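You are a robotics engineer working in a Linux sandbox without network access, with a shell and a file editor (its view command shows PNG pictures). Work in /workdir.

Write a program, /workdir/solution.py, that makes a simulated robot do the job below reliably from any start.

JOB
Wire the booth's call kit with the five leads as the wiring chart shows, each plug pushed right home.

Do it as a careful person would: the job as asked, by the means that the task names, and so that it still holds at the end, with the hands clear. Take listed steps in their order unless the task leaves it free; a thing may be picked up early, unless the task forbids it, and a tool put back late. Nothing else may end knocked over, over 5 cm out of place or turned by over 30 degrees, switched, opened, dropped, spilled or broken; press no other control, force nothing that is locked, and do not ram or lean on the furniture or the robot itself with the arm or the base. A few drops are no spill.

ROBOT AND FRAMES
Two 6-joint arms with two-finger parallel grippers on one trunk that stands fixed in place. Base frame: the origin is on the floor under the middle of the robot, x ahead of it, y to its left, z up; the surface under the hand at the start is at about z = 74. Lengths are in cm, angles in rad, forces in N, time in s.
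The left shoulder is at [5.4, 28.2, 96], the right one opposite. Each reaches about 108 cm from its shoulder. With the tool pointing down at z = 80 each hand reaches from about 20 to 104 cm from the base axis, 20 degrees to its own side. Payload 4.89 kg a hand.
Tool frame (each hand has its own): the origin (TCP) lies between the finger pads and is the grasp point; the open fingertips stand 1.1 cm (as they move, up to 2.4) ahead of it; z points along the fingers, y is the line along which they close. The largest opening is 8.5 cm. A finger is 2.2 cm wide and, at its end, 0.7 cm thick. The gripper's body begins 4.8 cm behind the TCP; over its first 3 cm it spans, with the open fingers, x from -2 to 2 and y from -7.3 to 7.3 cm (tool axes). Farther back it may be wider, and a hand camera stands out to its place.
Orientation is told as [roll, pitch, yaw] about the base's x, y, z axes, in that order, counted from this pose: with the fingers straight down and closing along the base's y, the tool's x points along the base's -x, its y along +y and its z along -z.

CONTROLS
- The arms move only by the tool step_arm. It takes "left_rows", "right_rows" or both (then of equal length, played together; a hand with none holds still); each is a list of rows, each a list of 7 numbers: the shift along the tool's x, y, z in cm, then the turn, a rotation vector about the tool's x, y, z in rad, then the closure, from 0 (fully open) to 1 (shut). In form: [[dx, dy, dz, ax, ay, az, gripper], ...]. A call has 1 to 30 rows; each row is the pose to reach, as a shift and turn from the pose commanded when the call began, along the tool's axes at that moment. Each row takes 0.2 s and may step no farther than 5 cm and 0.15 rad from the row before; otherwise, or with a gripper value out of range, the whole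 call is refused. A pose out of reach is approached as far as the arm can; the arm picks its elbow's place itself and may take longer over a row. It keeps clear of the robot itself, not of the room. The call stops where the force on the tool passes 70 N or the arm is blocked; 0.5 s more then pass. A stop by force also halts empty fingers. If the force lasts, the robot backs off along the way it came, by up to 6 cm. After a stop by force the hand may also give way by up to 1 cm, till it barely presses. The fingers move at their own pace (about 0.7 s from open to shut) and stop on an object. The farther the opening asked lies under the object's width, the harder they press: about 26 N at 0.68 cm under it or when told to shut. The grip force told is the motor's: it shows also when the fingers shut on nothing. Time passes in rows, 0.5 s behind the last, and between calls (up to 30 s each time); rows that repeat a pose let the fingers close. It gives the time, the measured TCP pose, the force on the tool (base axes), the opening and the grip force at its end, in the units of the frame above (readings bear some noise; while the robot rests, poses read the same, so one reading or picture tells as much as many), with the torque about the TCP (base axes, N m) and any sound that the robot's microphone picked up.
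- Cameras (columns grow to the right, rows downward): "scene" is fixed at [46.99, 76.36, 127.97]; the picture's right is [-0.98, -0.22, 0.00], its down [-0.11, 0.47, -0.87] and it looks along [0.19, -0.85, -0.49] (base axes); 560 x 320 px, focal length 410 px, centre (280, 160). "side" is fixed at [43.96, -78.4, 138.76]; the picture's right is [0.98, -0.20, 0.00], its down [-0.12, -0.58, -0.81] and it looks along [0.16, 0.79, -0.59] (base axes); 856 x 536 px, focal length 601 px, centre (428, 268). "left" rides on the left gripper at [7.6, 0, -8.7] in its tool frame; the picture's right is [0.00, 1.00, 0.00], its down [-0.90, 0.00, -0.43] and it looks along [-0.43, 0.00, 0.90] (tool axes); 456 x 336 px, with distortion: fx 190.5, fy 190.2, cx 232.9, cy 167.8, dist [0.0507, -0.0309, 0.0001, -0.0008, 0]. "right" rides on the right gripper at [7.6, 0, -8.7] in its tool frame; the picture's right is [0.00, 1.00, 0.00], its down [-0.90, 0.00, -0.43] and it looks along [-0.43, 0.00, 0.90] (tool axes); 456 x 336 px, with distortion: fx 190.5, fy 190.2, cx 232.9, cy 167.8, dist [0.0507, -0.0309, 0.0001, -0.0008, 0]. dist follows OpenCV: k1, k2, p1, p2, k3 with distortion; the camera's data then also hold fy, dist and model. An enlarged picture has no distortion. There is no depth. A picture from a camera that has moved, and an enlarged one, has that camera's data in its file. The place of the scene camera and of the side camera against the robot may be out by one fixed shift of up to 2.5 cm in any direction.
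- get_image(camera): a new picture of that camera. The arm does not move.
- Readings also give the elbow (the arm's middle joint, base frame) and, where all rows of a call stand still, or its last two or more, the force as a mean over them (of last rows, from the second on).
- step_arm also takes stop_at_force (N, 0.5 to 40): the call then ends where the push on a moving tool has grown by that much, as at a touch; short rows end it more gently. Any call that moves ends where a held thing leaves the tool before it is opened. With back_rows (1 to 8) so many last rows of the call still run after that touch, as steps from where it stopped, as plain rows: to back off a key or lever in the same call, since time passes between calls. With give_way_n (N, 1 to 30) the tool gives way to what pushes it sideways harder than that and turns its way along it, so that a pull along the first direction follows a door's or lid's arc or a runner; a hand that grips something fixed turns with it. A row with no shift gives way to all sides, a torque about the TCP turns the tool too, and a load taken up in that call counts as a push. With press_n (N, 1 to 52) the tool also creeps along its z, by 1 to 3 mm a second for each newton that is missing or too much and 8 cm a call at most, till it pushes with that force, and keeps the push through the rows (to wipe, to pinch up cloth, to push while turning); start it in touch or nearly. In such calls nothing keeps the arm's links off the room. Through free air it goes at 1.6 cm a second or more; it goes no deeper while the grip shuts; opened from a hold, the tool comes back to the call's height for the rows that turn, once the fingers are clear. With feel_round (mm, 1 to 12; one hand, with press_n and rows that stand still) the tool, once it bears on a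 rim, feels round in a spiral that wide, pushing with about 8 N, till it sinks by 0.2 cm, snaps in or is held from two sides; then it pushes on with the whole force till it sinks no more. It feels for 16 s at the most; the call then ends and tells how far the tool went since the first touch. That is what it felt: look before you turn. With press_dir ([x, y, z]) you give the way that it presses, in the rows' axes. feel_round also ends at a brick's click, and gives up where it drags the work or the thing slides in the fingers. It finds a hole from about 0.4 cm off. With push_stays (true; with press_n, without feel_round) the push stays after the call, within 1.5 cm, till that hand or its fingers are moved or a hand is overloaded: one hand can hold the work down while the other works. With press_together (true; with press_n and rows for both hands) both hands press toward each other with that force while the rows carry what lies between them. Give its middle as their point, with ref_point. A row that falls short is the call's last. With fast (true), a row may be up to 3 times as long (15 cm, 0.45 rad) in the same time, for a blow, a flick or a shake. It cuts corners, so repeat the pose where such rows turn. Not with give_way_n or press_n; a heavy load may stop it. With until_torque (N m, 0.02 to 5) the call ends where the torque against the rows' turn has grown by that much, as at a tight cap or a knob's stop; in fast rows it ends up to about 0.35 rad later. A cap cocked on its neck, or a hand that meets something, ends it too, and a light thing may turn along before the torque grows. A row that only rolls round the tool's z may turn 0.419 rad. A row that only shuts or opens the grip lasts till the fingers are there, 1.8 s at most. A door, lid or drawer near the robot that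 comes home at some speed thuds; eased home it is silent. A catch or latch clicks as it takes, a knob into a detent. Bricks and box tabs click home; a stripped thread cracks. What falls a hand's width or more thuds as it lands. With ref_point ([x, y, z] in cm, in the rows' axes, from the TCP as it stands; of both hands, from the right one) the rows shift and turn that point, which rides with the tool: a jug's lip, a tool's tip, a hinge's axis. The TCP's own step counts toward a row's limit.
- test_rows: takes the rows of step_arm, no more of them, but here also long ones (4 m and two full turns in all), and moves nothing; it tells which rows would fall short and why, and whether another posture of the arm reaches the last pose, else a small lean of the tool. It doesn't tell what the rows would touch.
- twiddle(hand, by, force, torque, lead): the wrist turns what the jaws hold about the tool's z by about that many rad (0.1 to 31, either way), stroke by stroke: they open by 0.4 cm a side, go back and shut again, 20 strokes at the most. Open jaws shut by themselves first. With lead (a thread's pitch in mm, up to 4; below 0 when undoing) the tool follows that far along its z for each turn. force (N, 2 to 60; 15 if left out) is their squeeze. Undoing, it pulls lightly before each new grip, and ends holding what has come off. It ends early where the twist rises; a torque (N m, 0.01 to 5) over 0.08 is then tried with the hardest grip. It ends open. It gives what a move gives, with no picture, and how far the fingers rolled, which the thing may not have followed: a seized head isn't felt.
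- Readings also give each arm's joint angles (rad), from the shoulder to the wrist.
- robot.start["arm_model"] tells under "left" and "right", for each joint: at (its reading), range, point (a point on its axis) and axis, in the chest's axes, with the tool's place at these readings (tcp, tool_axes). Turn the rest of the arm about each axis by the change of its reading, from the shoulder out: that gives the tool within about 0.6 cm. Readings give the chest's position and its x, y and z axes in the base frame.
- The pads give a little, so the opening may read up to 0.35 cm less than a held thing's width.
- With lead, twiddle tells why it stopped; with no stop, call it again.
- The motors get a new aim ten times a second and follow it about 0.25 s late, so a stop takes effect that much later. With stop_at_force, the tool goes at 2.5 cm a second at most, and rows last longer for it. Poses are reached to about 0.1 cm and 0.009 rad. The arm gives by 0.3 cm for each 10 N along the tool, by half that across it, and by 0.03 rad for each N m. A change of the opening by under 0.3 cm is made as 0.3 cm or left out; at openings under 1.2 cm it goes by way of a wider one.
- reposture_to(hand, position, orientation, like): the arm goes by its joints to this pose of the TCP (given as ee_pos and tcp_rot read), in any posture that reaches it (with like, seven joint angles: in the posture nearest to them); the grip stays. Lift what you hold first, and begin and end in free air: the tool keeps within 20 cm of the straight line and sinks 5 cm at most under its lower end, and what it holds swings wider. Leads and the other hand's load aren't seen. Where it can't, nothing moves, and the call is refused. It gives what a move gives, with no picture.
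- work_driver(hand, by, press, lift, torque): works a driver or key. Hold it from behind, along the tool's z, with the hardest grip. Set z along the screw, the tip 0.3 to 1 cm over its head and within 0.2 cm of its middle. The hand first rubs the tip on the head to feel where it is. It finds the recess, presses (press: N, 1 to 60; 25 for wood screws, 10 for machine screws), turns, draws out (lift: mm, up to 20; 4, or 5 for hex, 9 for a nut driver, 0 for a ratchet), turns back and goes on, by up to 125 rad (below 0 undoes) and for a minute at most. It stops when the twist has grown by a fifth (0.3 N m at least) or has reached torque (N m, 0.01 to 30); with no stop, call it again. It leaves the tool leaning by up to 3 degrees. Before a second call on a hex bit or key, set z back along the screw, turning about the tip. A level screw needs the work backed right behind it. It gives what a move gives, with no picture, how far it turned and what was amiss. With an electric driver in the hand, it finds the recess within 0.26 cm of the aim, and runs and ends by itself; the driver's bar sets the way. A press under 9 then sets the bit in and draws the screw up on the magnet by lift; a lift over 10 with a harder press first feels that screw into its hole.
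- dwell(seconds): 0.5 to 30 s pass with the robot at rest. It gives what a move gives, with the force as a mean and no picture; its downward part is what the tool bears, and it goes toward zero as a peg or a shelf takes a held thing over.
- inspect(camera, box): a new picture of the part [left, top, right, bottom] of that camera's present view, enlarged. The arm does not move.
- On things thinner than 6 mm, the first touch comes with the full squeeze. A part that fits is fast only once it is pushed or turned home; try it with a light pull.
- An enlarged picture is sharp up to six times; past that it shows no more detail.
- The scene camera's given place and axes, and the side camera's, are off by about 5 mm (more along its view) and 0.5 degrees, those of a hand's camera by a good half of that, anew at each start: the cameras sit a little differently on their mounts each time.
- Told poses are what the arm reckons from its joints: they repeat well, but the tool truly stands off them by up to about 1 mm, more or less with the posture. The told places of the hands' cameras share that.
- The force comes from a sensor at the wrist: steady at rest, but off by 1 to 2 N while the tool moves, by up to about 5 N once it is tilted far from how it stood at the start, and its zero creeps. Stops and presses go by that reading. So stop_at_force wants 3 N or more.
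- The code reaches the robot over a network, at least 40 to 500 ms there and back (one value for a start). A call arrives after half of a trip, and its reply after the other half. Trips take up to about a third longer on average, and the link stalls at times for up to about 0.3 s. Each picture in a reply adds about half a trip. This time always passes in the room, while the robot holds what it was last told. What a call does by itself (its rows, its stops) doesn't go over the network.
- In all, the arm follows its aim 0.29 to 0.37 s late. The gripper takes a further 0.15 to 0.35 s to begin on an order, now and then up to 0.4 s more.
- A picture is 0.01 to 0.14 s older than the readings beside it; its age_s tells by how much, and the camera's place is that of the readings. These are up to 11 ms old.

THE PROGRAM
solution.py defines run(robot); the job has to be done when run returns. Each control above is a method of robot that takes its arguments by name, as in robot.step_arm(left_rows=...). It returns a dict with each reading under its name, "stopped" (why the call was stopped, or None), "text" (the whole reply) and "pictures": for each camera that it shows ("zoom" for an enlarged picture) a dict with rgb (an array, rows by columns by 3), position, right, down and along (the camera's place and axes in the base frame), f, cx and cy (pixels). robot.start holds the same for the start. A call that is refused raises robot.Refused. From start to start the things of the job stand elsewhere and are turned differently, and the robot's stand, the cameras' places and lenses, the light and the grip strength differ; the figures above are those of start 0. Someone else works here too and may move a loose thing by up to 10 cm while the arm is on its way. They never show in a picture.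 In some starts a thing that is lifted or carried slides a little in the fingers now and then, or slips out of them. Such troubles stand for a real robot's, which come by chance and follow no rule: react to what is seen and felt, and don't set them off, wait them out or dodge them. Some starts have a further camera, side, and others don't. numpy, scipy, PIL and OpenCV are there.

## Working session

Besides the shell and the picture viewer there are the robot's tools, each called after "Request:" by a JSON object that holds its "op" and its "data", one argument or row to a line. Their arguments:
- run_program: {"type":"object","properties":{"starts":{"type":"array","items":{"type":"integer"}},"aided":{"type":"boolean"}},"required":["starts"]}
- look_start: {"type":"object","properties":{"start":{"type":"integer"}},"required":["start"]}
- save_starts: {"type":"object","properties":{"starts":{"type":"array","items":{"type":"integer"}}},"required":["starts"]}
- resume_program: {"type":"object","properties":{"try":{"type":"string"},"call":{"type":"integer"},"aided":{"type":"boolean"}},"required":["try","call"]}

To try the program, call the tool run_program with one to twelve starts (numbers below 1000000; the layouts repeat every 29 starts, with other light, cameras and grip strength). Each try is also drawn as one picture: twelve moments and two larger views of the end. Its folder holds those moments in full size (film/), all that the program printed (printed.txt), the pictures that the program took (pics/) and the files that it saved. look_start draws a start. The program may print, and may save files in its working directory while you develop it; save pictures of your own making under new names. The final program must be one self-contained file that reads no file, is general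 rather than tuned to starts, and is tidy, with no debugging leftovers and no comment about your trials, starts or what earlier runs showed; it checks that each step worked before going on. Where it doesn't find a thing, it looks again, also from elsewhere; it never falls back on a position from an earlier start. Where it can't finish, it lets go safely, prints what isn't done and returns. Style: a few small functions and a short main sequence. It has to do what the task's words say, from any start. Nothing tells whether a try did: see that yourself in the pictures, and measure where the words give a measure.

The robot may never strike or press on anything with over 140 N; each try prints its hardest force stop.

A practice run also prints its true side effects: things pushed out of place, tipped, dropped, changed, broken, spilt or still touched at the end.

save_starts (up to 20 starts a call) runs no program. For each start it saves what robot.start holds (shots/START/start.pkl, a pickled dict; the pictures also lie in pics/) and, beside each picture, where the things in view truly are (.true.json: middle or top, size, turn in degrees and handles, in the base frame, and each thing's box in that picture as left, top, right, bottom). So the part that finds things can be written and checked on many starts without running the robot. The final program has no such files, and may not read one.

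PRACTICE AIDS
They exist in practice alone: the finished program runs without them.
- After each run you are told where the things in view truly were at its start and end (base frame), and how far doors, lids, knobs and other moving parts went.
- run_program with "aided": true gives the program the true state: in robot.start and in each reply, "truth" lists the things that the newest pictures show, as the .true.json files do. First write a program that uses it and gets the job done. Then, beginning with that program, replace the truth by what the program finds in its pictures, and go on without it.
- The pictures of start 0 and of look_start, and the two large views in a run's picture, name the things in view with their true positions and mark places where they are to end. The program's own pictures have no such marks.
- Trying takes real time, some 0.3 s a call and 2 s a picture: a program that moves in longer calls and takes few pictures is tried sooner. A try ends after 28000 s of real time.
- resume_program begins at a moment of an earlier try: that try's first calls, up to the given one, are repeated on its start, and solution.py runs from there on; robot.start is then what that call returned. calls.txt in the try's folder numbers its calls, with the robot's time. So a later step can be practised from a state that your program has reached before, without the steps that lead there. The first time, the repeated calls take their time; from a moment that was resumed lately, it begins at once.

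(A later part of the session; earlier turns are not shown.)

Request:
{"op": "run_program", "data": {
  "starts": [1036,1037,1038,1039,1040,1041,1042,1043],
  "aided": false
}}

```text
start 1036: the program ran to its end; ended at 717 s after 409 calls; force stops 0; side effects: none; picture: runs/030_start1036/film.png
truly, at the start (base frame, cm): blue lead middle [65.4, 8.6, 74.3]; blue plug middle [75.0, 17.4, 74.6], turned -69.0 degrees; blue plug middle [78.4, 8.4, 74.6], turned -69.0 degrees; red lead middle [54.5, 11.1, 74.3]; red plug middle [65.2, 18.2, 74.6], turned -78.0 degrees; red plug middle [67.1, 8.8, 74.6], turned -78.0 degrees; black lead middle [68.1, -9.6, 74.3]; black plug middle [80.5, -11.5, 74.6], turned -119.0 degrees; black plug middle [75.8, -19.9, 74.6], turned -119.0 degrees; green lead middle [54.2, -19.0, 74.3]; green plug middle [66.7, -16.6, 74.5], turned -102.0 degrees; green plug middle [64.8, -26.1, 74.5], turned -102.0 degrees; yellow lead middle [62.9, -45.6, 74.3]; yellow plug middle [72.1, -36.3, 74.5], turned -66.0 degrees; yellow plug middle [75.9, -45.1, 74.5], turned -66.0 degrees
truly, at the end (base frame, cm): blue lead middle [68.6, 10.9, 75.9]; blue plug middle [80.1, 19.0, 78.0], turned -90.0 degrees; blue plug middle [80.0, 2.8, 78.0], turned -90.0 degrees; red lead middle [69.6, 19.1, 75.9]; red plug middle [79.9, 31.0, 77.9], turned -90.0 degrees; red plug middle [80.0, 7.4, 78.0], turned -90.0 degrees; black lead middle [68.6, -9.4, 75.8]; black plug middle [79.9, -1.8, 78.0], turned -89.0 degrees; black plug middle [79.9, -17.5, 78.0], turned -91.0 degrees; green lead middle [69.2, -17.2, 76.1]; green plug middle [79.9, -6.4, 78.0], turned -90.0 degrees; green plug middle [79.8, -28.0, 78.0], turned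 -90.0 degrees; yellow lead middle [68.3, -38.2, 76.0]; yellow plug middle [80.1, -33.0, 78.0], turned -90.0 degrees; yellow plug middle [80.1, -43.0, 78.0], turned -90.0 degrees; tap bonnet middle [88.0, -61.0, 76.3], turned -90.0 degrees
All ten plugs are home.

start 1037: the program ran to its end; ended at 523 s after 352 calls; force stops 0; side effects: none; picture: runs/030_start1037/film.png
truly, at the start (base frame, cm): blue lead middle [66.8, 5.8, 74.4]; blue plug middle [78.5, 12.0, 74.6], turned -90.0 degrees; blue plug middle [78.6, 2.4, 74.6], turned -90.0 degrees; red lead middle [56.3, 13.4, 74.3]; red plug middle [65.5, 22.3, 74.6], turned -68.0 degrees; red plug middle [69.2, 13.4, 74.6], turned -68.0 degrees; black lead middle [61.7, -2.1, 74.3]; black plug middle [71.0, 6.6, 74.6], turned -69.0 degrees; black plug middle [74.4, -2.4, 74.6], turned -69.0 degrees; green lead middle [54.4, -19.8, 74.3]; green plug middle [67.1, -18.5, 74.5], turned -106.0 degrees; green plug middle [64.3, -27.7, 74.5], turned -106.0 degrees; yellow lead middle [58.2, -41.1, 74.3]; yellow plug middle [70.1, -35.9, 74.5], turned -88.0 degrees; yellow plug middle [70.4, -45.5, 74.5], turned -88.0 degrees; tap bonnet middle [88.0, -66.0, 76.3], turned -90.0 degrees
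truly, at the end (base frame, cm): blue lead middle [69.8, 2.5, 76.1]; blue plug middle [80.0, 14.0, 78.0], turned -90.0 degrees; blue plug middle [80.1, -2.2, 77.9], turned -90.0 degrees; red lead middle [69.6, 14.1, 75.9]; red plug middle [80.0, 26.0, 78.0], turned -90.0 degrees; red plug middle [80.0, 2.4, 77.9], turned -90.0 degrees; black lead middle [68.7, -13.4, 75.9]; black plug middle [79.9, -6.7, 78.0], turned -90.0 degrees; black plug middle [79.9, -22.4, 78.0], turned -91.0 degrees; green lead middle [69.2, -22.2, 75.9]; green plug middle [79.8, -11.4, 78.0], turned -89.0 degrees; green plug middle [80.0, -33.0, 78.0], turned -90.0 degrees; yellow lead middle [68.3, -43.2, 76.0]; yellow plug middle [80.2, -38.0, 78.0], turned -90.0 degrees; yellow plug middle [80.2, -48.0, 78.0], turned -90.0 degrees; tap bonnet middle [88.0, -66.0, 76.3], turned -90.0 degrees
All ten plugs are home.

start 1038: the program ran to its end; ended at 1793 s after 1160 calls; force stops 0; side effects: none; picture: runs/030_start1038/film.png
truly, at the start (base frame, cm): blue lead middle [60.6, 29.4, 74.4]; blue plug middle [73.6, 30.6, 74.6], turned -106.0 degrees; blue plug middle [70.8, 21.4, 74.6], turned -108.0 degrees; red lead middle [61.2, 38.8, 74.4]; red plug middle [69.3, 48.9, 74.6], turned -58.0 degrees; red plug middle [73.6, 40.6, 74.6], turned -59.0 degrees; black lead middle [66.2, 13.9, 74.3]; black plug middle [78.6, 11.1, 74.6], turned -125.0 degrees; black plug middle [73.2, 3.2, 74.6], turned -125.0 degrees; green lead middle [64.6, -6.9, 74.4]; green plug middle [77.2, -4.7, 74.5], turned -104.0 degrees; green plug middle [75.2, -14.1, 74.5], turned -103.0 degrees; yellow lead middle [53.9, -12.9, 74.3]; yellow plug middle [65.7, -15.9, 74.6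], turned -133.0 degrees; yellow plug middle [62.0, -23.2, 74.5], turned -119.0 degrees
truly, at the end (base frame, cm): blue lead middle [68.6, 26.0, 76.0]; blue plug middle [80.1, 34.0, 78.0], turned -90.0 degrees; blue plug middle [80.1, 17.8, 78.0], turned -90.0 degrees; red lead middle [69.5, 34.2, 75.9]; red plug middle [80.0, 46.0, 78.0], turned -90.0 degrees; red plug middle [79.9, 22.4, 78.0], turned -90.0 degrees; black lead middle [69.0, 6.8, 76.0]; black plug middle [79.9, 13.2, 78.0], turned -90.0 degrees; black plug middle [79.9, -2.5, 78.0], turned -90.0 degrees; green lead middle [69.5, -1.5, 76.0]; green plug middle [79.9, 8.6, 78.0], turned -90.0 degrees; green plug middle [79.9, -13.1, 78.1], turned -88.0 degrees; yellow lead middle [71.5, -17.8, 75.9]; yellow plug middle [80.2, -18.0, 78.0], turned -35.0 degrees; yellow plug middle [80.1, -28.0, 78.0], turned -90.0 degrees; tap bonnet middle [88.0, -46.0, 76.3], turned -90.0 degrees
The plug in SPEAKER: USB came out and has to go in again.
The plug in SPEAKER: USB came out and has to go in again.
The plug in SPEAKER: USB came out and has to go in again.
All ten plugs are home.

start 1039: the program ran to its end; ended at 564 s after 371 calls; force stops 0; side effects: none; picture: runs/030_start1039/film.png
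truly, at the start (base frame, cm): blue lead middle [61.5, 12.5, 74.3]; blue plug middle [74.3, 14.1, 74.6], turned -104.0 degrees; blue plug middle [71.9, 4.8, 74.6], turned -104.0 degrees; red lead middle [61.4, 24.8, 74.3]; red plug middle [71.7, 32.4, 74.6], turned -75.0 degrees; red plug middle [74.1, 23.2, 74.6], turned -75.0 degrees; black lead middle [71.3, -2.8, 74.4]; black plug middle [82.0, 4.0, 74.6], turned -80.0 degrees; black plug middle [83.6, -5.5, 74.6], turned -80.0 degrees; green lead middle [58.8, -13.0, 74.2]; green plug middle [70.1, -7.0, 74.5], turned -84.0 degrees; green plug middle [71.0, -16.6, 74.5], turned -84.0 degrees; yellow lead middle [71.0, -46.7, 74.3]; yellow plug middle [80.9, -38.3, 74.5], turned -71.0 degrees; yellow plug middle [84.0, -47.4, 74.5], turned -71.0 degrees
truly, at the end (base frame, cm): blue lead middle [73.6, 11.0, 75.9]; blue plug middle [85.0, 19.0, 78.0], turned -90.0 degrees; blue plug middle [85.1, 2.8, 78.0], turned -90.0 degrees; red lead middle [74.5, 19.2, 76.2]; red plug middle [85.0, 31.0, 78.0], turned -90.0 degrees; red plug middle [84.9, 7.4, 78.0], turned -90.0 degrees; black lead middle [73.6, -10.0, 75.9]; black plug middle [84.8, -1.8, 78.0], turned -89.0 degrees; black plug middle [84.9, -17.5, 78.0], turned -90.0 degrees; green lead middle [74.4, -17.5, 76.0]; green plug middle [84.9, -6.4, 78.0], turned -90.0 degrees; green plug middle [84.8, -28.0, 78.0], turned -90.0 degrees; yellow lead middle [73.3, -38.3, 76.0]; yellow plug middle [85.1, -33.0, 78.0], turned -90.0 degrees; yellow plug middle [85.1, -43.0, 78.0], turned -90.0 degrees; tap bonnet middle [93.0, -61.0, 76.3], turned -90.0 degrees
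All ten plugs are home.

start 1040: the program ran to its end; ended at 513 s after 347 calls; force stops 0; side effects: none; picture: runs/030_start1040/film.png
truly, at the start (base frame, cm): blue lead middle [63.0, 24.2, 74.4]; blue plug middle [75.9, 23.2, 74.7], turned -116.0 degrees; blue plug middle [71.7, 14.6, 74.6], turned -116.0 degrees; red lead middle [66.3, 32.5, 74.4]; red plug middle [72.8, 43.4, 74.6], turned -52.0 degrees; red plug middle [78.7, 35.9, 74.6], turned -53.0 degrees; black lead middle [69.2, 3.7, 74.3]; black plug middle [81.0, 8.6, 74.6], turned -90.0 degrees; black plug middle [81.1, -1.0, 74.6], turned -90.0 degrees; green lead middle [64.2, -7.7, 74.3]; green plug middle [76.9, -6.6, 74.5], turned -107.0 degrees; green plug middle [74.1, -15.8, 74.5], turned -107.0 degrees; yellow lead middle [64.7, -30.0, 74.3]; yellow plug middle [77.4, -27.3, 74.5], turned -99.0 degrees; yellow plug middle [75.9, -36.7, 74.5], turned -99.0 degrees
truly, at the end (base frame, cm): blue lead middle [75.3, 19.3, 75.9]; blue plug middle [85.1, 29.0, 78.0], turned -90.0 degrees; blue plug middle [85.1, 12.8, 78.0], turned -90.0 degrees; red lead middle [74.9, 28.6, 76.2]; red plug middle [84.9, 41.0, 78.0], turned -90.0 degrees; red plug middle [85.0, 17.4, 78.0], turned -90.0 degrees; black lead middle [73.5, 0.4, 75.9]; black plug middle [84.8, 8.2, 78.0], turned -89.0 degrees; black plug middle [84.8, -7.5, 78.0], turned -90.0 degrees; green lead middle [74.2, -7.1, 76.2]; green plug middle [84.9, 3.6, 78.0], turned -90.0 degrees; green plug middle [84.9, -18.0, 78.0], turned -90.0 degrees; yellow lead middle [73.3, -27.8, 76.0]; yellow plug middle [85.2, -23.0, 78.0], turned -90.0 degrees; yellow plug middle [85.1, -33.0, 78.0], turned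 -90.0 degrees; tap bonnet middle [93.0, -51.0, 76.3], turned -90.0 degrees
All ten plugs are home.

start 1041: the program ran to its end; ended at 726 s after 396 calls; force stops 0; side effects: none; picture: runs/030_start1041/film.png
truly, at the start (base frame, cm): blue lead middle [59.3, 17.9, 74.3]; blue plug middle [69.4, 26.0, 74.6], turned -73.0 degrees; blue plug middle [72.2, 16.9, 74.6], turned -73.0 degrees; red lead middle [60.7, 44.4, 74.3]; red plug middle [73.4, 45.2, 74.6], turned -108.0 degrees; red plug middle [70.5, 36.1, 74.6], turned -108.0 degrees; black lead middle [67.1, 0.3, 74.3]; black plug middle [77.5, 7.8, 74.6], turned -74.0 degrees; black plug middle [79.7, -1.5, 74.6], turned -77.0 degrees; green lead middle [53.7, -2.0, 74.3]; green plug middle [63.7, 6.0, 74.5], turned -73.0 degrees; green plug middle [66.4, -3.3, 74.6], turned -74.0 degrees; yellow lead middle [59.5, -28.4, 74.3]; yellow plug middle [71.6, -23.7, 74.5], turned -90.0 degrees; yellow plug middle [71.6, -33.3, 74.5], turned -90.0 degrees
truly, at the end (base frame, cm): blue lead middle [68.6, 20.7, 75.9]; blue plug middle [80.1, 29.0, 77.9], turned -90.0 degrees; blue plug middle [80.1, 12.8, 78.0], turned -90.0 degrees; red lead middle [69.5, 29.2, 76.1]; red plug middle [79.9, 41.0, 78.0], turned -90.0 degrees; red plug middle [80.0, 17.4, 78.0], turned -90.0 degrees; black lead middle [68.6, 0.2, 75.9]; black plug middle [79.9, 8.2, 78.0], turned -90.0 degrees; black plug middle [79.8, -7.5, 78.0], turned -90.0 degrees; green lead middle [69.3, -7.8, 76.1]; green plug middle [79.9, 3.6, 78.1], turned -90.0 degrees; green plug middle [79.9, -18.0, 77.9], turned -90.0 degrees; yellow lead middle [68.3, -27.7, 76.0]; yellow plug middle [80.1, -23.0, 78.0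], turned -90.0 degrees; yellow plug middle [80.1, -33.0, 78.0], turned -90.0 degrees; tap bonnet middle [88.0, -51.0, 76.3], turned -90.0 degrees
All ten plugs are home.

start 1042: the program ran to its end; ended at 724 s after 432 calls; force stops 0; side effects: none; picture: runs/030_start1042/film.png
truly, at the start (base frame, cm): blue lead middle [55.9, -3.9, 74.4]; blue plug middle [68.2, 0.2, 74.6], turned -93.0 degrees; blue plug middle [67.7, -9.4, 74.6], turned -93.0 degrees; red lead middle [52.5, 12.4, 74.3]; red plug middle [64.9, 15.5, 74.6], turned -98.0 degrees; red plug middle [63.6, 6.0, 74.6], turned -98.0 degrees; black lead middle [55.1, -11.8, 74.3]; black plug middle [65.4, -4.2, 74.6], turned -75.0 degrees; black plug middle [67.8, -13.5, 74.6], turned -75.0 degrees; green lead middle [47.9, -13.8, 74.4]; green plug middle [60.4, -11.2, 74.5], turned -100.0 degrees; green plug middle [58.7, -20.6, 74.5], turned -100.0 degrees; yellow lead middle [54.0, -43.5, 74.3]; yellow plug middle [66.9, -42.1, 74.5], turned -106.0 degrees; yellow plug middle [64.3, -51.4, 74.5], turned -106.0 degrees
truly, at the end (base frame, cm): blue lead middle [58.6, 5.9, 75.9]; blue plug middle [70.1, 14.0, 78.0], turned -89.0 degrees; blue plug middle [70.1, -2.2, 78.0], turned -90.0 degrees; red lead middle [59.6, 14.3, 75.9]; red plug middle [70.0, 26.0, 78.0], turned -90.0 degrees; red plug middle [70.0, 2.4, 78.0], turned -90.0 degrees; black lead middle [58.9, -13.2, 75.8]; black plug middle [69.9, -6.7, 78.0], turned -92.0 degrees; black plug middle [70.0, -22.4, 78.0], turned -90.0 degrees; green lead middle [59.2, -22.2, 76.0]; green plug middle [69.9, -11.4, 78.0], turned -89.0 degrees; green plug middle [69.9, -32.9, 78.0], turned -91.0 degrees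; yellow lead middle [58.3, -42.8, 76.0]; yellow plug middle [70.2, -38.0, 78.0], turned -90.0 degrees; yellow plug middle [70.2, -48.0, 78.0], turned -90.0 degrees; tap bonnet middle [78.0, -66.0, 76.3], turned -90.0 degrees
All ten plugs are home.

start 1043: the program ran to its end; ended at 550 s after 367 calls; force stops 0; side effects: none; picture: runs/030_start1043/film.png
truly, at the start (base frame, cm): blue lead middle [50.1, 19.1, 74.3]; blue plug middle [63.0, 20.8, 74.6], turned -104.0 degrees; blue plug middle [60.7, 11.5, 74.6], turned -104.0 degrees; red lead middle [41.7, 18.1, 74.4]; red plug middle [50.9, 26.8, 74.6], turned -68.0 degrees; red plug middle [54.6, 18.0, 74.6], turned -72.0 degrees; black lead middle [44.2, 4.0, 74.3]; black plug middle [56.6, 7.0, 74.6], turned -99.0 degrees; black plug middle [55.1, -2.5, 74.6], turned -99.0 degrees; green lead middle [42.3, -18.2, 74.5]; green plug middle [51.4, -9.3, 74.5], turned -69.0 degrees; green plug middle [55.1, -18.1, 74.5], turned -68.0 degrees; yellow lead middle [36.4, -19.2, 74.2]; yellow plug middle [48.8, -16.5, 74.5], turned -98.0 degrees; yellow plug middle [48.1, -24.0, 74.5], turned -89.0 degrees
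truly, at the end (base frame, cm): blue lead middle [53.6, 16.0, 75.9]; blue plug middle [65.1, 24.0, 78.0], turned -90.0 degrees; blue plug middle [65.0, 7.8, 78.0], turned -90.0 degrees; red lead middle [54.4, 24.1, 76.2]; red plug middle [64.9, 36.0, 78.0], turned -90.0 degrees; red plug middle [64.9, 12.4, 78.0], turned -90.0 degrees; black lead middle [53.6, -4.7, 75.9]; black plug middle [64.9, 3.2, 78.0], turned -90.0 degrees; black plug middle [64.9, -12.5, 78.0], turned -90.0 degrees; green lead middle [54.5, -14.1, 76.4]; green plug middle [64.9, -1.4, 78.0], turned -89.0 degrees; green plug middle [64.9, -23.0, 78.0], turned -88.0 degrees; yellow lead middle [54.2, -29.6, 76.1]; yellow plug middle [65.1, -28.0, 78.0], turned -90.0 degrees; yellow plug middle [65.2, -38.0, 78.0], turned -90.0 degrees; tap bonnet middle [73.0, -56.0, 76.3], turned -90.0 degrees
All ten plugs are home.
```

View /workdir/runs/030_start1038/film.png

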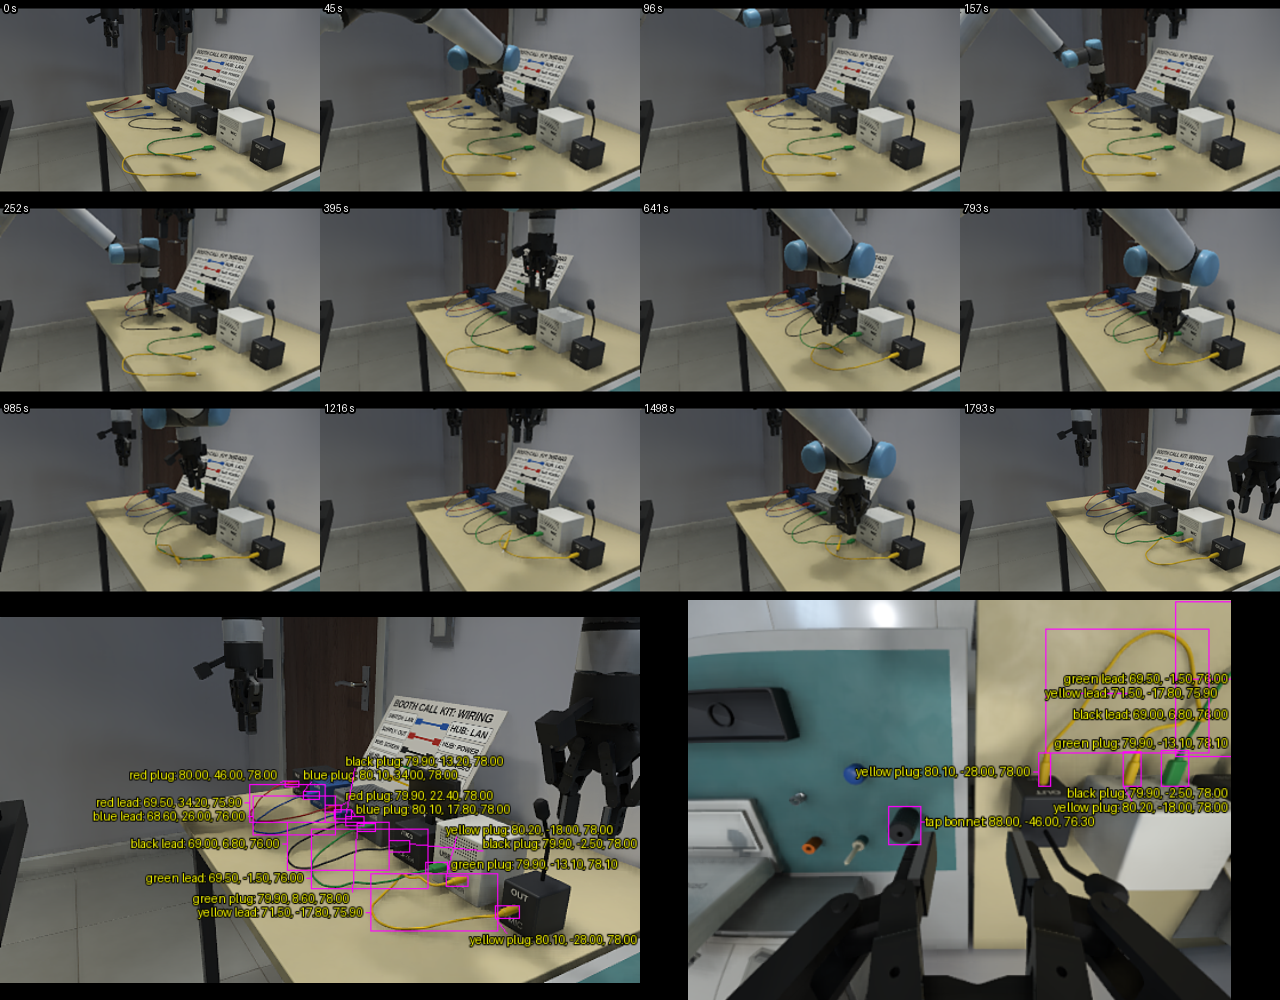

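```bash
cd /workdir && ls runs/030_start1038 && ls runs/030_start1038/film && ls runs/030_start1038/pics | grep -c png && ls runs/030_start1038/pics | grep png | tail -30 && tail -5 runs/030_start1038/calls.txt | cut -c1-250
```

```text
calls.txt
film
film.png
pics
printed.txt
solution.py
00_0s.png
01_45s.png
02_96s.png
03_157s.png
04_252s.png
05_395s.png
06_641s.png
07_793s.png
08_985s.png
09_1216s.png
10_1498s.png
11_1793s.png
240
845_zoom.png
847_zoom.png
860_zoom.png
862_zoom.png
864_zoom.png
878_zoom.png
880_zoom.png
882_zoom.png
895_zoom.png
897_zoom.png
899_zoom.png
912_zoom.png
914_zoom.png
916_zoom.png
930_zoom.png
932_zoom.png
934_zoom.png
947_zoom.png
949_zoom.png
951_zoom.png
965_zoom.png
967_zoom.png
969_zoom.png
984_zoom.png
986_zoom.png
988_zoom.png
990_zoom.png
993_zoom.png
996_zoom.png
999_zoom.png
1156 1789.8 s inspect
1157 1791.2 s step_arm
1158 1791.4 s inspect
1159 1792.8 s step_arm
1160 1793.0 s inspect
```

```bash
cd /workdir && sed -n 1,460p solution.py
```

```text
"""Wire the booth's call kit: five leads, ten plugs, each pushed home until it snaps.

The hand cameras find the sockets and the loose plugs. Lengths are in cm, in the base frame.
"""
from collections import Counter, namedtuple

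import cv2
import numpy as np
from scipy.optimize import least_squares
from scipy.spatial.transform import Rotation

Lead = namedtuple('Lead', 'width height nose mouth')
Plug = namedtuple('Plug', 'colour centre yaw score')
Grasp = namedtuple('Grasp', 'point yaw lean width')
# Shared by the hands: the sounds heard, and the grasps tried since a plug last went in.
Notes = namedtuple('Notes', 'sounds grasps')

# Each lead's plug (the body's width and height, the nose's length) and its sockets' mouth.
LEADS = {
    'blue': Lead(1.5, 1.3, 1.3, (1.3, 0.9)),
    'red': Lead(1.2, 1.2, 1.0, (0.65, 0.65)),
    'black': Lead(2.1, 1.2, 0.9, (1.5, 0.56)),
    'green': Lead(1.7, 1.1, 0.9, (1.31, 0.56)),
    'yellow': Lead(1.1, 1.1, 1.4, (0.45, 0.45)),
}
# The wiring chart, from left to right along the kit, with each socket's distance from the switch.
CHART = [
    ('SUPPLY: OUT', 'red', 12.0), ('SWITCH: LAN', 'blue', 0.0),
    ('HUB: POWER', 'red', -11.6), ('HUB: LAN', 'blue', -16.2),
    ('HUB: SCREEN', 'black', -20.8), ('HUB: USB', 'green', -25.4),
    ('SCREEN: VIDEO', 'black', -36.5), ('SPEAKER: USB', 'green', -47.0),
    ('SPEAKER: MIC', 'yellow', -52.0), ('MIC: OUT', 'yellow', -62.0),
]
TABLE = 74.0          # rough height of the table
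SOCKET_RISE = 4.0     # the sockets' height over the table
BODY = 3.0            # length of a plug's body
CABLE = 0.4           # thickness of a cable
BITE = 0.3            # the pads take a plug this far behind its body's middle
LEAN = 0.2            # the fingers lean forward, which keeps the gripper off the devices
FINGERTIP = 2.4       # how far the nearly shut fingertips stand ahead of the TCP
HALF_PAD = 1.1
SLACK = 26.0          # a lead held this far from the kit doesn't yet pull on its other plug
PULL = 4.5            # a pull (N) that doesn't yet draw a plug out of its socket
ROUNDS = 60
# Ever finer grids for fitting a plug: (span, step) along it, across it and in yaw.
SEARCH_GRIDS = (((1.2, 0.3), (0.6, 0.3), (np.pi, 0.17)), ((0.5, 0.1), (0.3, 0.1), (0.2, 0.04)),
                ((0.3, 0.05), (0.15, 0.05), (0.08, 0.02)))
# Ways to offer a plug to its socket: so far to the left, so far higher, with its nose pitched up so much.
OFFERS = ((0, 0, 0), (0, 0.2, 0), (0, -0.2, 0), (0, 0.25, 0.22), (0, 0.4, 0.44),
          (0.18, 0, 0), (-0.18, 0, 0), (0, 0.4, 0), (0, -0.4, 0))
X, Y, Z = np.eye(3)
DOWN = np.diag([-1.0, 1.0, -1.0])
# Corners of the nearly shut gripper and of its camera, in the tool frame.
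HULL = np.array([(x, side * y, z) for side in (1, -1) for x, y, z in (
    (-1.4, 3.6, -2), (1.4, 3.6, -2), (-2, 3, -4.8), (-1, 5.5, -4.8), (1, 5.5, -4.8),
    (-1, 6.5, -6.6), (1, 6.5, -6.6), (-3.8, 2, -8), (-7, 2, -12), (10, 2, -8))])


class GiveUp(Exception):
    """The job cannot be carried on."""


# ---------------------------------------------------------------- geometry

def attitude(yaw=0.0, lean=0.0):
    """Tool axes with the fingers down, leaning forward by `lean`, facing `yaw`."""
    return Rotation.from_euler('yz', [-lean, yaw]).as_matrix() @ DOWN


def heading(yaw):
    return np.stack([np.cos(yaw), np.sin(yaw), np.zeros_like(yaw)], -1)


def wrap(angle):
    return (angle + np.pi) % (2 * np.pi) - np.pi


def ramp(value, low, high):
    return np.clip((value - low) / (high - low), 0, 1)


def steps(low, high, step):
    return np.linspace(low, high, max(1, round((high - low) / step)) + 1)


def patch(along, across, step=0.15):
    """Points (along, across) that fill a rectangle."""
    return np.stack(np.meshgrid(steps(*along, step), steps(*across, step)), -1).reshape(-1, 2)


def flanks(along, across, step=0.15):
    """A rectangle of points together with its mirror image on the other side of the axis."""
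    points = patch(along, across, step)
    return np.vstack([points, points * (1, -1)])


def lay(points, centre, yaw):
    """Level points (along, across) placed at one or many centres and yaws."""
    ahead, left = heading(yaw)[..., None, :], heading(yaw + np.pi / 2)[..., None, :]
    return centre[..., None, :] + points[:, :1] * ahead + points[:, 1:] * left


def sheet(origin, down, right, rows, columns):
    """A grid of points: `rows` along the direction `down`, `columns` along `right`."""
    return origin + rows[:, None, None] * down + columns[None, :, None] * right


# ---------------------------------------------------------------- pictures

class View:
    """A hand camera's picture with its pose; `mount` corrects how the camera sits on the hand."""

    def __init__(self, picture, mount):
        self.picture = picture
        self.position, self.axes = self.pose(mount)
        self.light = np.log(cv2.GaussianBlur(picture['rgb'].astype(np.float32), (0, 0), 0.6) + 6)
        self.maps = {}

    def pose(self, mount):
        axes = np.column_stack([self.picture[name] for name in ('right', 'down', 'along')])
        return (self.picture['position'] + axes @ mount[:3],
                axes @ Rotation.from_rotvec(mount[3:]).as_matrix())

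    def project(self, points, mount=None):
        position, axes = (self.position, self.axes) if mount is None else self.pose(mount)
        local = (points - position) @ axes
        return local[..., :2] / local[..., 2:] * self.picture['f'] + (self.picture['cx'], self.picture['cy'])

    def behind(self, point, level):
        """The place at this level that the point hides from the camera."""
        ray = point - self.position
        return point + ray * (level - point[2]) / ray[2]

    def sample(self, image, points, outside=0.0):
        """The image's values where these points in space appear."""
        pixels = self.project(points).astype(np.float32)
        grid = pixels.reshape(-1, pixels.shape[-2], 2)
        values = cv2.remap(image.astype(np.float32, copy=False), grid, None, cv2.INTER_LINEAR, borderValue=outside)
        return values.reshape(pixels.shape[:-1])

    def tints(self):
        """Redness and blueness, which shadows leave nearly unchanged."""
        return self.light[..., 0] - self.light[..., 1], self.light[..., 2] - self.light[..., 1]

    def darkness(self, width):
        """How much darker than their surroundings things up to this many pixels wide are."""
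        size = int(width) | 1
        return cv2.morphologyEx(self.light.mean(2), cv2.MORPH_BLACKHAT, np.ones((size, size)))

    def classify(self, table_tint, distance):
        """Make maps of how much each pixel looks like each lead, and like anything but the table."""
        red, blue = (tint - zero for tint, zero in zip(self.tints(), table_tint))
        dark, line = (self.darkness(width * self.picture['f'] / distance) for width in (3.5, 1.0))
        strength = {'red': red / 0.8,
                    'green': -red / 0.7 * ramp(-blue, -0.15, 0.0),
                    'blue': (blue - red - 0.2) / 0.8 * ramp(blue, 0.0, 0.15),
                    'yellow': -blue / 0.8 * ramp(red, -0.2, -0.05)}
        maps = {name: ramp(value, 0.4, 0.7) for name, value in strength.items()}
        coloured = ramp(np.max(list(strength.values()), axis=0), 0.28, 0.52)
        black = np.maximum(ramp(blue, 0.08, 0.17) * ramp(dark, 0.1, 0.25), ramp(line, 0.45, 0.7))
        maps['black'] = black * (1 - coloured)
        maps['busy'] = np.maximum.reduce([coloured, maps['black'], ramp(blue, 0.15, 0.25)])
        maps['surely black'] = maps['black'] * (1 - cv2.dilate(coloured, np.ones((7, 7))))
        self.maps = maps
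        return self

    def share(self, name, points):
        return self.sample(self.maps[name], points, outside=float(name == 'busy'))


# ---------------------------------------------------------------- the hands

class Hand:
    """One arm, moved to poses in the base frame, with its camera."""

    def __init__(self, robot, side, notes):
        self.robot, self.side, self.notes = robot, side, notes
        self.sign = 1 if side == 'left' else -1
        self.opening = 8.5
        self.mount = np.zeros(6)
        self.table_tint = None
        self.top_view = None
        self.face, self.table = None, TABLE
        self.read(robot.start)
        self.aim, self.aim_axes = self.position, self.axes
        self.lens = robot.start['pictures'][side]
        self.lens_position = self.axes.T @ (self.lens['position'] - self.position)
        self.lens_axes = self.axes.T @ np.column_stack([self.lens[name] for name in ('right', 'down', 'along')])

    def read(self, reply):
        self.position = np.array(reply[f'{self.side}_ee_pos'], float)
        self.axes = Rotation.from_euler('xyz', reply[f'{self.side}_tcp_rot']).as_matrix() @ DOWN
        self.force = np.array(reply[f'{self.side}_ft_force'], float)
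        self.width = reply[f'{self.side}_grip_width']
        self.stopped = reply['stopped']
        self.listen(reply)

    def listen(self, reply):
        for line in reply['text'].splitlines():
            if line.startswith('heard'):
                self.notes.sounds.update(sound for sound in ('snap', 'pop') if sound in line)

    @property
    def holding(self):
        return self.opening == 0 and self.width > 0.15

    def go(self, position=None, axes=None, opening=None, step=4.5, guard=None):
        """Move straight to a pose, stopping at a force of `guard`; tell whether it was reached."""
        position = self.aim if position is None else np.asarray(position, float)
        axes = self.aim_axes if axes is None else axes
        self.opening = self.opening if opening is None else opening
        shift = self.aim_axes.T @ (position - self.aim)
        turn = Rotation.from_matrix(self.aim_axes.T @ axes).as_rotvec()
        count = int(np.clip(np.ceil(max(np.linalg.norm(shift) / step, np.linalg.norm(turn) / 0.13)), 1, 30))
        closure = 1 - self.opening / 8.5
        rows = [[*map(float, shift * k / count), *map(float, turn * k / count), closure] for k in range(1, count + 1)]
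        options = {'stop_at_force': guard} if guard else {}
        self.read(self.robot.step_arm(**{f'{self.side}_rows': rows}, **options))
        self.aim, self.aim_axes = (self.position, self.axes) if self.stopped else (position, axes)
        return not self.stopped and np.linalg.norm(self.position - position) < 0.5

    def fly(self, position, axes=None, **options):
        """A move through free air, after which the commanded pose is trimmed toward the measured one."""
        arrived = self.go(position, axes, **options)
        trim = 0.3 if arrived else 1.0
        error = Rotation.from_matrix(self.axes @ self.aim_axes.T).as_rotvec()
        self.aim = self.aim + trim * (self.position - self.aim)
        self.aim_axes = Rotation.from_rotvec(trim * error).as_matrix() @ self.aim_axes
        return arrived

    def spare_reach(self, position, axes):
        wrist = position - 24.2 * axes[:, 2]
        return 91.0 - np.linalg.norm(wrist - (6.0, 42.0 * self.sign, 96.0))

    def photo(self, target, zoom):
        """An enlarged picture, centred as nearly as may be on a point."""
        local = self.lens_axes.T @ (self.axes.T @ (target - self.position) - self.lens_position)
        size = np.array(self.lens['rgb'].shape[1::-1])
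        half = size / (2 * zoom)
        middle = np.clip(local[:2] / local[2] * self.lens['f'] + (self.lens['cx'], self.lens['cy']), half, size - half)
        reply = self.robot.inspect(camera=self.side, box=[round(v) for v in (*(middle - half), *(middle + half))])
        self.listen(reply)
        view = View(reply['pictures']['zoom'], self.mount)
        return view.classify(self.table_tint, np.linalg.norm(local)) if self.table_tint else view

    def look_down(self, x, y, height, target, zoom):
        """Bring the camera over (x, y), or as far forward as the kit and the arm's reach allow, and take a picture."""
        position = np.array([x, y, self.table + height]) - DOWN @ self.lens_position
        position[0] = min(position[0], self.face - 2.5)
        while self.spare_reach(position, DOWN) < 1 and position[0] > 40:
            position[0] -= 1
        self.fly(position, DOWN)
        return self.photo(target, zoom)


def make_room(hand, other, *ys):
    """Take the other hand out of the way of work at these y."""
    edge = min(hand.sign * y for y in ys) - 26
    if hand.sign * other.position[1] > edge:
        other.fly([min(other.position[0], 60), hand.sign * edge, max(other.position[2], TABLE + 25)], DOWN)


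# ---------------------------------------------------------------- the sockets

class Socket:
    def __init__(self, name, colour, offset):
        self.name, self.colour, self.offset = name, colour, offset
        self.place = {}       # the middle of its mouth, as each hand has measured it
        self.done = False     # its plug has snapped in and is still there

    @property
    def middle(self):
        return np.mean(list(self.place.values()), axis=0)

    @property
    def y(self):
        return self.middle[1]


def find_switch(view):
    """The middle of the blue switch's front at the sockets' height, or None."""
    xs, ys = steps(45, 105, 0.2), steps(-20, 65, 0.2)
    points = sheet(TABLE * Z, X, Y, xs, ys)
    red, blue = view.tints()
    blueness = view.sample(blue - red, points)
    lit = view.sample(view.light.mean(2), points) > np.median(view.light)
    blueness = ramp(blueness - np.median(blueness[lit]), 0.4, 0.7)
    foot = np.zeros((40, 62), np.float32)
    foot[20:, 10:52], foot[:20, 10:52] = 1, -1
    foot[20:26, :10] = foot[20:26, 52:] = -2
    score = cv2.filter2D(blueness, -1, foot / (20 * 42))
    row, column = np.unravel_index(score.argmax(), score.shape)
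    return np.array([xs[row] - 0.8, ys[column], TABLE + SOCKET_RISE]) if score.max() > 0.5 else None


def find_kit(left, right):
    """Look for the switch from one place after another."""
    for x, y in ((48, 24), (52, 10), (44, 38), (58, 24), (50, -5)):
        make_room(left, right, y)
        left.fly([x, y, TABLE + 25], attitude(0, 0.4))
        switch = find_switch(left.photo(left.position, 1))
        if switch is not None:
            return switch
    raise GiveUp('the kit was not found')


def find_mouth(view, guess, mouth, reach):
    """The pixel of the bright-rimmed, evenly dark mouth that lies within `reach` of the guess, or None."""
    pitch, (width, height) = 0.02, mouth
    span = steps(-reach - 0.9, reach + 0.9, pitch)
    front = view.sample(view.light.mean(2), sheet(guess, Z, Y, span, span))
    v, u = np.mgrid[-45:46, -45:46] * pitch
    edge = np.hypot(u, v) - width / 2 if width == height else np.maximum(abs(u) - width / 2, abs(v) - height / 2)
    rim, hole = np.exp(-((edge - 0.03) / 0.025) ** 2), np.exp(-((edge + 0.06) / 0.04) ** 2)
    u, v = u / width, v / height
    score = 1.0
    for side in (u >= abs(v), -u >= abs(v), v >= abs(u), -v >= abs(u)):
        kernel = rim * side / rim[side].sum() - hole * side / hole[side].sum()
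        score = score * np.clip(cv2.filter2D(front, -1, kernel)[45:-45, 45:-45], 0, None) ** 0.25
    inside = (edge < -0.06) / np.sum(edge < -0.06)
    mean, square = (cv2.filter2D(front.astype(float) ** power, -1, inside)[45:-45, 45:-45] for power in (1, 2))
    score = score - np.sqrt(np.maximum(square - mean ** 2, 0))
    if score.max() < 0.18:
        return None
    rows, columns = np.indices(score.shape)
    row, column = np.unravel_index(score.argmax(), score.shape)
    weight = np.clip(score - 0.8 * score.max(), 0, None) * (np.hypot(rows - row, columns - column) < 8)
    up, left = (np.average(span[45:-45][index], weights=weight) for index in (rows, columns))
    return view.project(guess + up * Z + left * Y)


def adjust(sightings, sockets, switch):
    """The camera's mounting and the sockets' places that best explain all sightings."""
    def places(values):
        return {s: switch + values[6:9] + (s.offset + slack) * Y for s, slack in zip(sockets, values[9:])}

    def misfit(values):
        place = places(values)
        errors = [(view.project(place[s], values[:6]) - pixel) / 2.0 for s, view, pixel in sightings]
        return np.concatenate([*errors, values / spread])

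    spread = np.array([0.3] * 3 + [0.006] * 3 + [1.0, 1.0, 0.1] + [0.15] * len(sockets))
    fit = least_squares(misfit, np.zeros(len(spread)), x_scale=spread, loss='soft_l1', f_scale=2)
    return fit.x[:6], places(fit.x)


def sight_sockets(hand, key, sockets, switch):
    """Calibrate the hand's camera on the key socket, then measure all these sockets; None if one isn't seen."""
    places, sightings = {s: switch + s.offset * Y for s in sockets}, []
    hand.mount = np.zeros(6)
    hand.fly(places[key] + (-14, 0, 16), attitude(0, 0.4))

    def sight(socket, yaw, lean, back, up):
        nonlocal places
        hand.fly(places[socket] - back * heading(yaw) + up * Z, attitude(yaw, lean))
        view = hand.photo(places[socket], 6)
        pixel = find_mouth(view, places[socket], LEADS[socket.colour].mouth, 1.5 if len(sightings) < 3 else 0.9)
        if pixel is not None:
            sightings.append((socket, view, pixel))
            hand.mount, places = adjust(sightings, sockets, switch)
        return pixel is not None

    stances = ((0, 0.7, 9, 5), (0.6, 0.5, 9, 5), (-0.6, 0.5, 9, 5), (0, 0.3, 14, 10), (0, 0.05, 6, 6))
    seen = (sum(sight(key, *stance) for stance in stances) >= 4
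            and all(any(sight(socket, *stance) for stance in ((0, 0.25, 6, 4), *stances)) for socket in sockets[::-1]))
    hand.fly(hand.position + (-6, 0, 16))
    return places if seen else None


def survey(hand, other, sockets, switch):
    """Measure the sockets on the hand's side, trying one key socket after another; tell where the switch truly is."""
    mine = [s for s in sockets if hand.sign * (switch[1] + s.offset) > -12][::hand.sign]
    make_room(hand, other, switch[1] + mine[-1].offset)
    for key in [s for s in mine[2:] if s.colour in ('blue', 'green')] * 2:
        if places := sight_sockets(hand, key, mine, switch):
            for socket in mine:
                socket.place[hand.side] = places[socket]
            hand.face, hand.table = places[key][0], places[key][2] - SOCKET_RISE
            return places[key] - key.offset * Y
    raise GiveUp(f'the {hand.side} hand did not find its sockets')


def learn_table_tint(hand, y):
    """Take the table's own tint, against which the leads' colours are judged."""
    middle = np.array([hand.face - 15, y, hand.table])
    view = hand.look_down(hand.face - 20, y, 45, middle, 2)
    points = lay(patch((-12, 12), (-15, 15), 0.5), middle, np.array(0.0))
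    hand.table_tint = [float(np.median(view.sample(tint, points))) for tint in view.tints()]


# ---------------------------------------------------------------- finding plugs

def plug_scores(view, colour, centres, yaws, face):
    """How well a plug with its cable fits the picture at each centre and yaw; past `face` it may be hidden."""
    def cover(points, hidden=0.0):
        points = lay(points, centres, yaws)
        return np.where(points[..., 0] < face, view.share(colour, points), hidden).mean(-1)

    half, end = LEADS[colour].width / 2, BODY / 2
    cable = cover(patch((-end - 2.0, -end - 0.2), (-0.08, 0.08), 0.2))
    beside = cover(flanks((-end, end), (half + 0.1, half + 0.5), 0.2))
    behind = cover(flanks((-end - 1.0, -end - 0.1), (0.5, half + 0.3), 0.2))
    ahead = cover(patch((end + 0.1, end + 2.2), (-half, half), 0.2))
    body = cover(patch((0.1 - end, end - 0.1), (0.1 - half, half - 0.1), 0.2), 0.65 * (cable - behind)[:, None])
    return (body + 0.3 * cable - 0.6 * beside - 0.2 * behind - 0.2 * ahead) / 1.3


def fit_plug(view, colour, centre, face, grids=SEARCH_GRIDS):
    """The plug that fits best near a point, found on ever finer grids."""
    yaw = 0.0
    for grid in grids:
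        shifts, slides, yaws = map(np.ravel, np.meshgrid(*(steps(-span, span, step) for span, step in grid)))
        yaws = yaws + yaw
        centres = centre + shifts[:, None] * heading(yaws) + slides[:, None] * heading(yaws + np.pi / 2)
        scores = plug_scores(view, colour, centres, yaws, face)
        weight = ramp(scores, scores.max() - 0.015, scores.max()) * (abs(yaws - yaws[scores.argmax()]) < 0.3)
        centre, yaw = np.average(centres, 0, weight), np.average(yaws, 0, weight)
    return Plug(colour, centre, wrap(yaw), scores.max())


def find_plugs(view, colour, hand, sockets, xs, ys):
    """All loose plugs of a colour that lie on this part of the table, the likeliest first."""
    lead, face = LEADS[colour], hand.face - 0.5
    level = hand.table + lead.height / 2
    points = sheet(level * Z, X, Y, steps(xs[0], min(xs[1], face), 0.15), steps(*ys, 0.15))
    blob = cv2.GaussianBlur(view.share(colour, points), (0, 0), lead.width * 2.5)
    blob[points[..., 0] > face - 0.3] *= 2
    plugged = [view.behind(s.middle - BODY / 2 * X, level) for s in sockets if s.colour == colour and s.done]
    plugs = []
    while blob.max() > 0.45 and len(plugs) < 8:
        peak = points[np.unravel_index(blob.argmax(), blob.shape)]
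        plugs.append(fit_plug(view, colour, peak, face))
        for centre in (peak, plugs[-1].centre):
            blob[np.linalg.norm(points - centre, axis=-1) < 1.8] = 0
    return distinct(plug for plug in plugs if plug.score > 0.5 and ys[0] < plug.centre[1] < ys[1]
                    and not any(np.all(abs(plug.centre - other) < (3.0, 1.2, 1.0)) for other in plugged))


def same_plug(plug, other):
    return plug.colour == other.colour and np.linalg.norm(plug.centre - other.centre) < 2.0


def distinct(plugs):
    kept = []
    for plug in sorted(plugs, key=lambda plug: -plug.score):
        if not any(same_plug(plug, other) for other in kept):
            kept.append(plug)
    return kept


def overview(hands, sockets, attempt, mirages):
    """The loose plugs, but for those that a close look didn't bear out; later attempts look from other places."""
    wanted = Counter(s.colour for s in sockets if not s.done)
    middle = (sockets[0].y + sockets[-1].y) / 2
    back, aside, height = ((20, 24, 45), (14, 32, 34), (20, 14, 36), (28, 24, 46))[attempt % 4]
    plugs = []
    for hand, other in (hands, hands[::-1]):
        y = middle + hand.sign * aside
        make_room(hand, other, y)
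        target = np.array([hand.face - 0.75 * back, y, hand.table])
```

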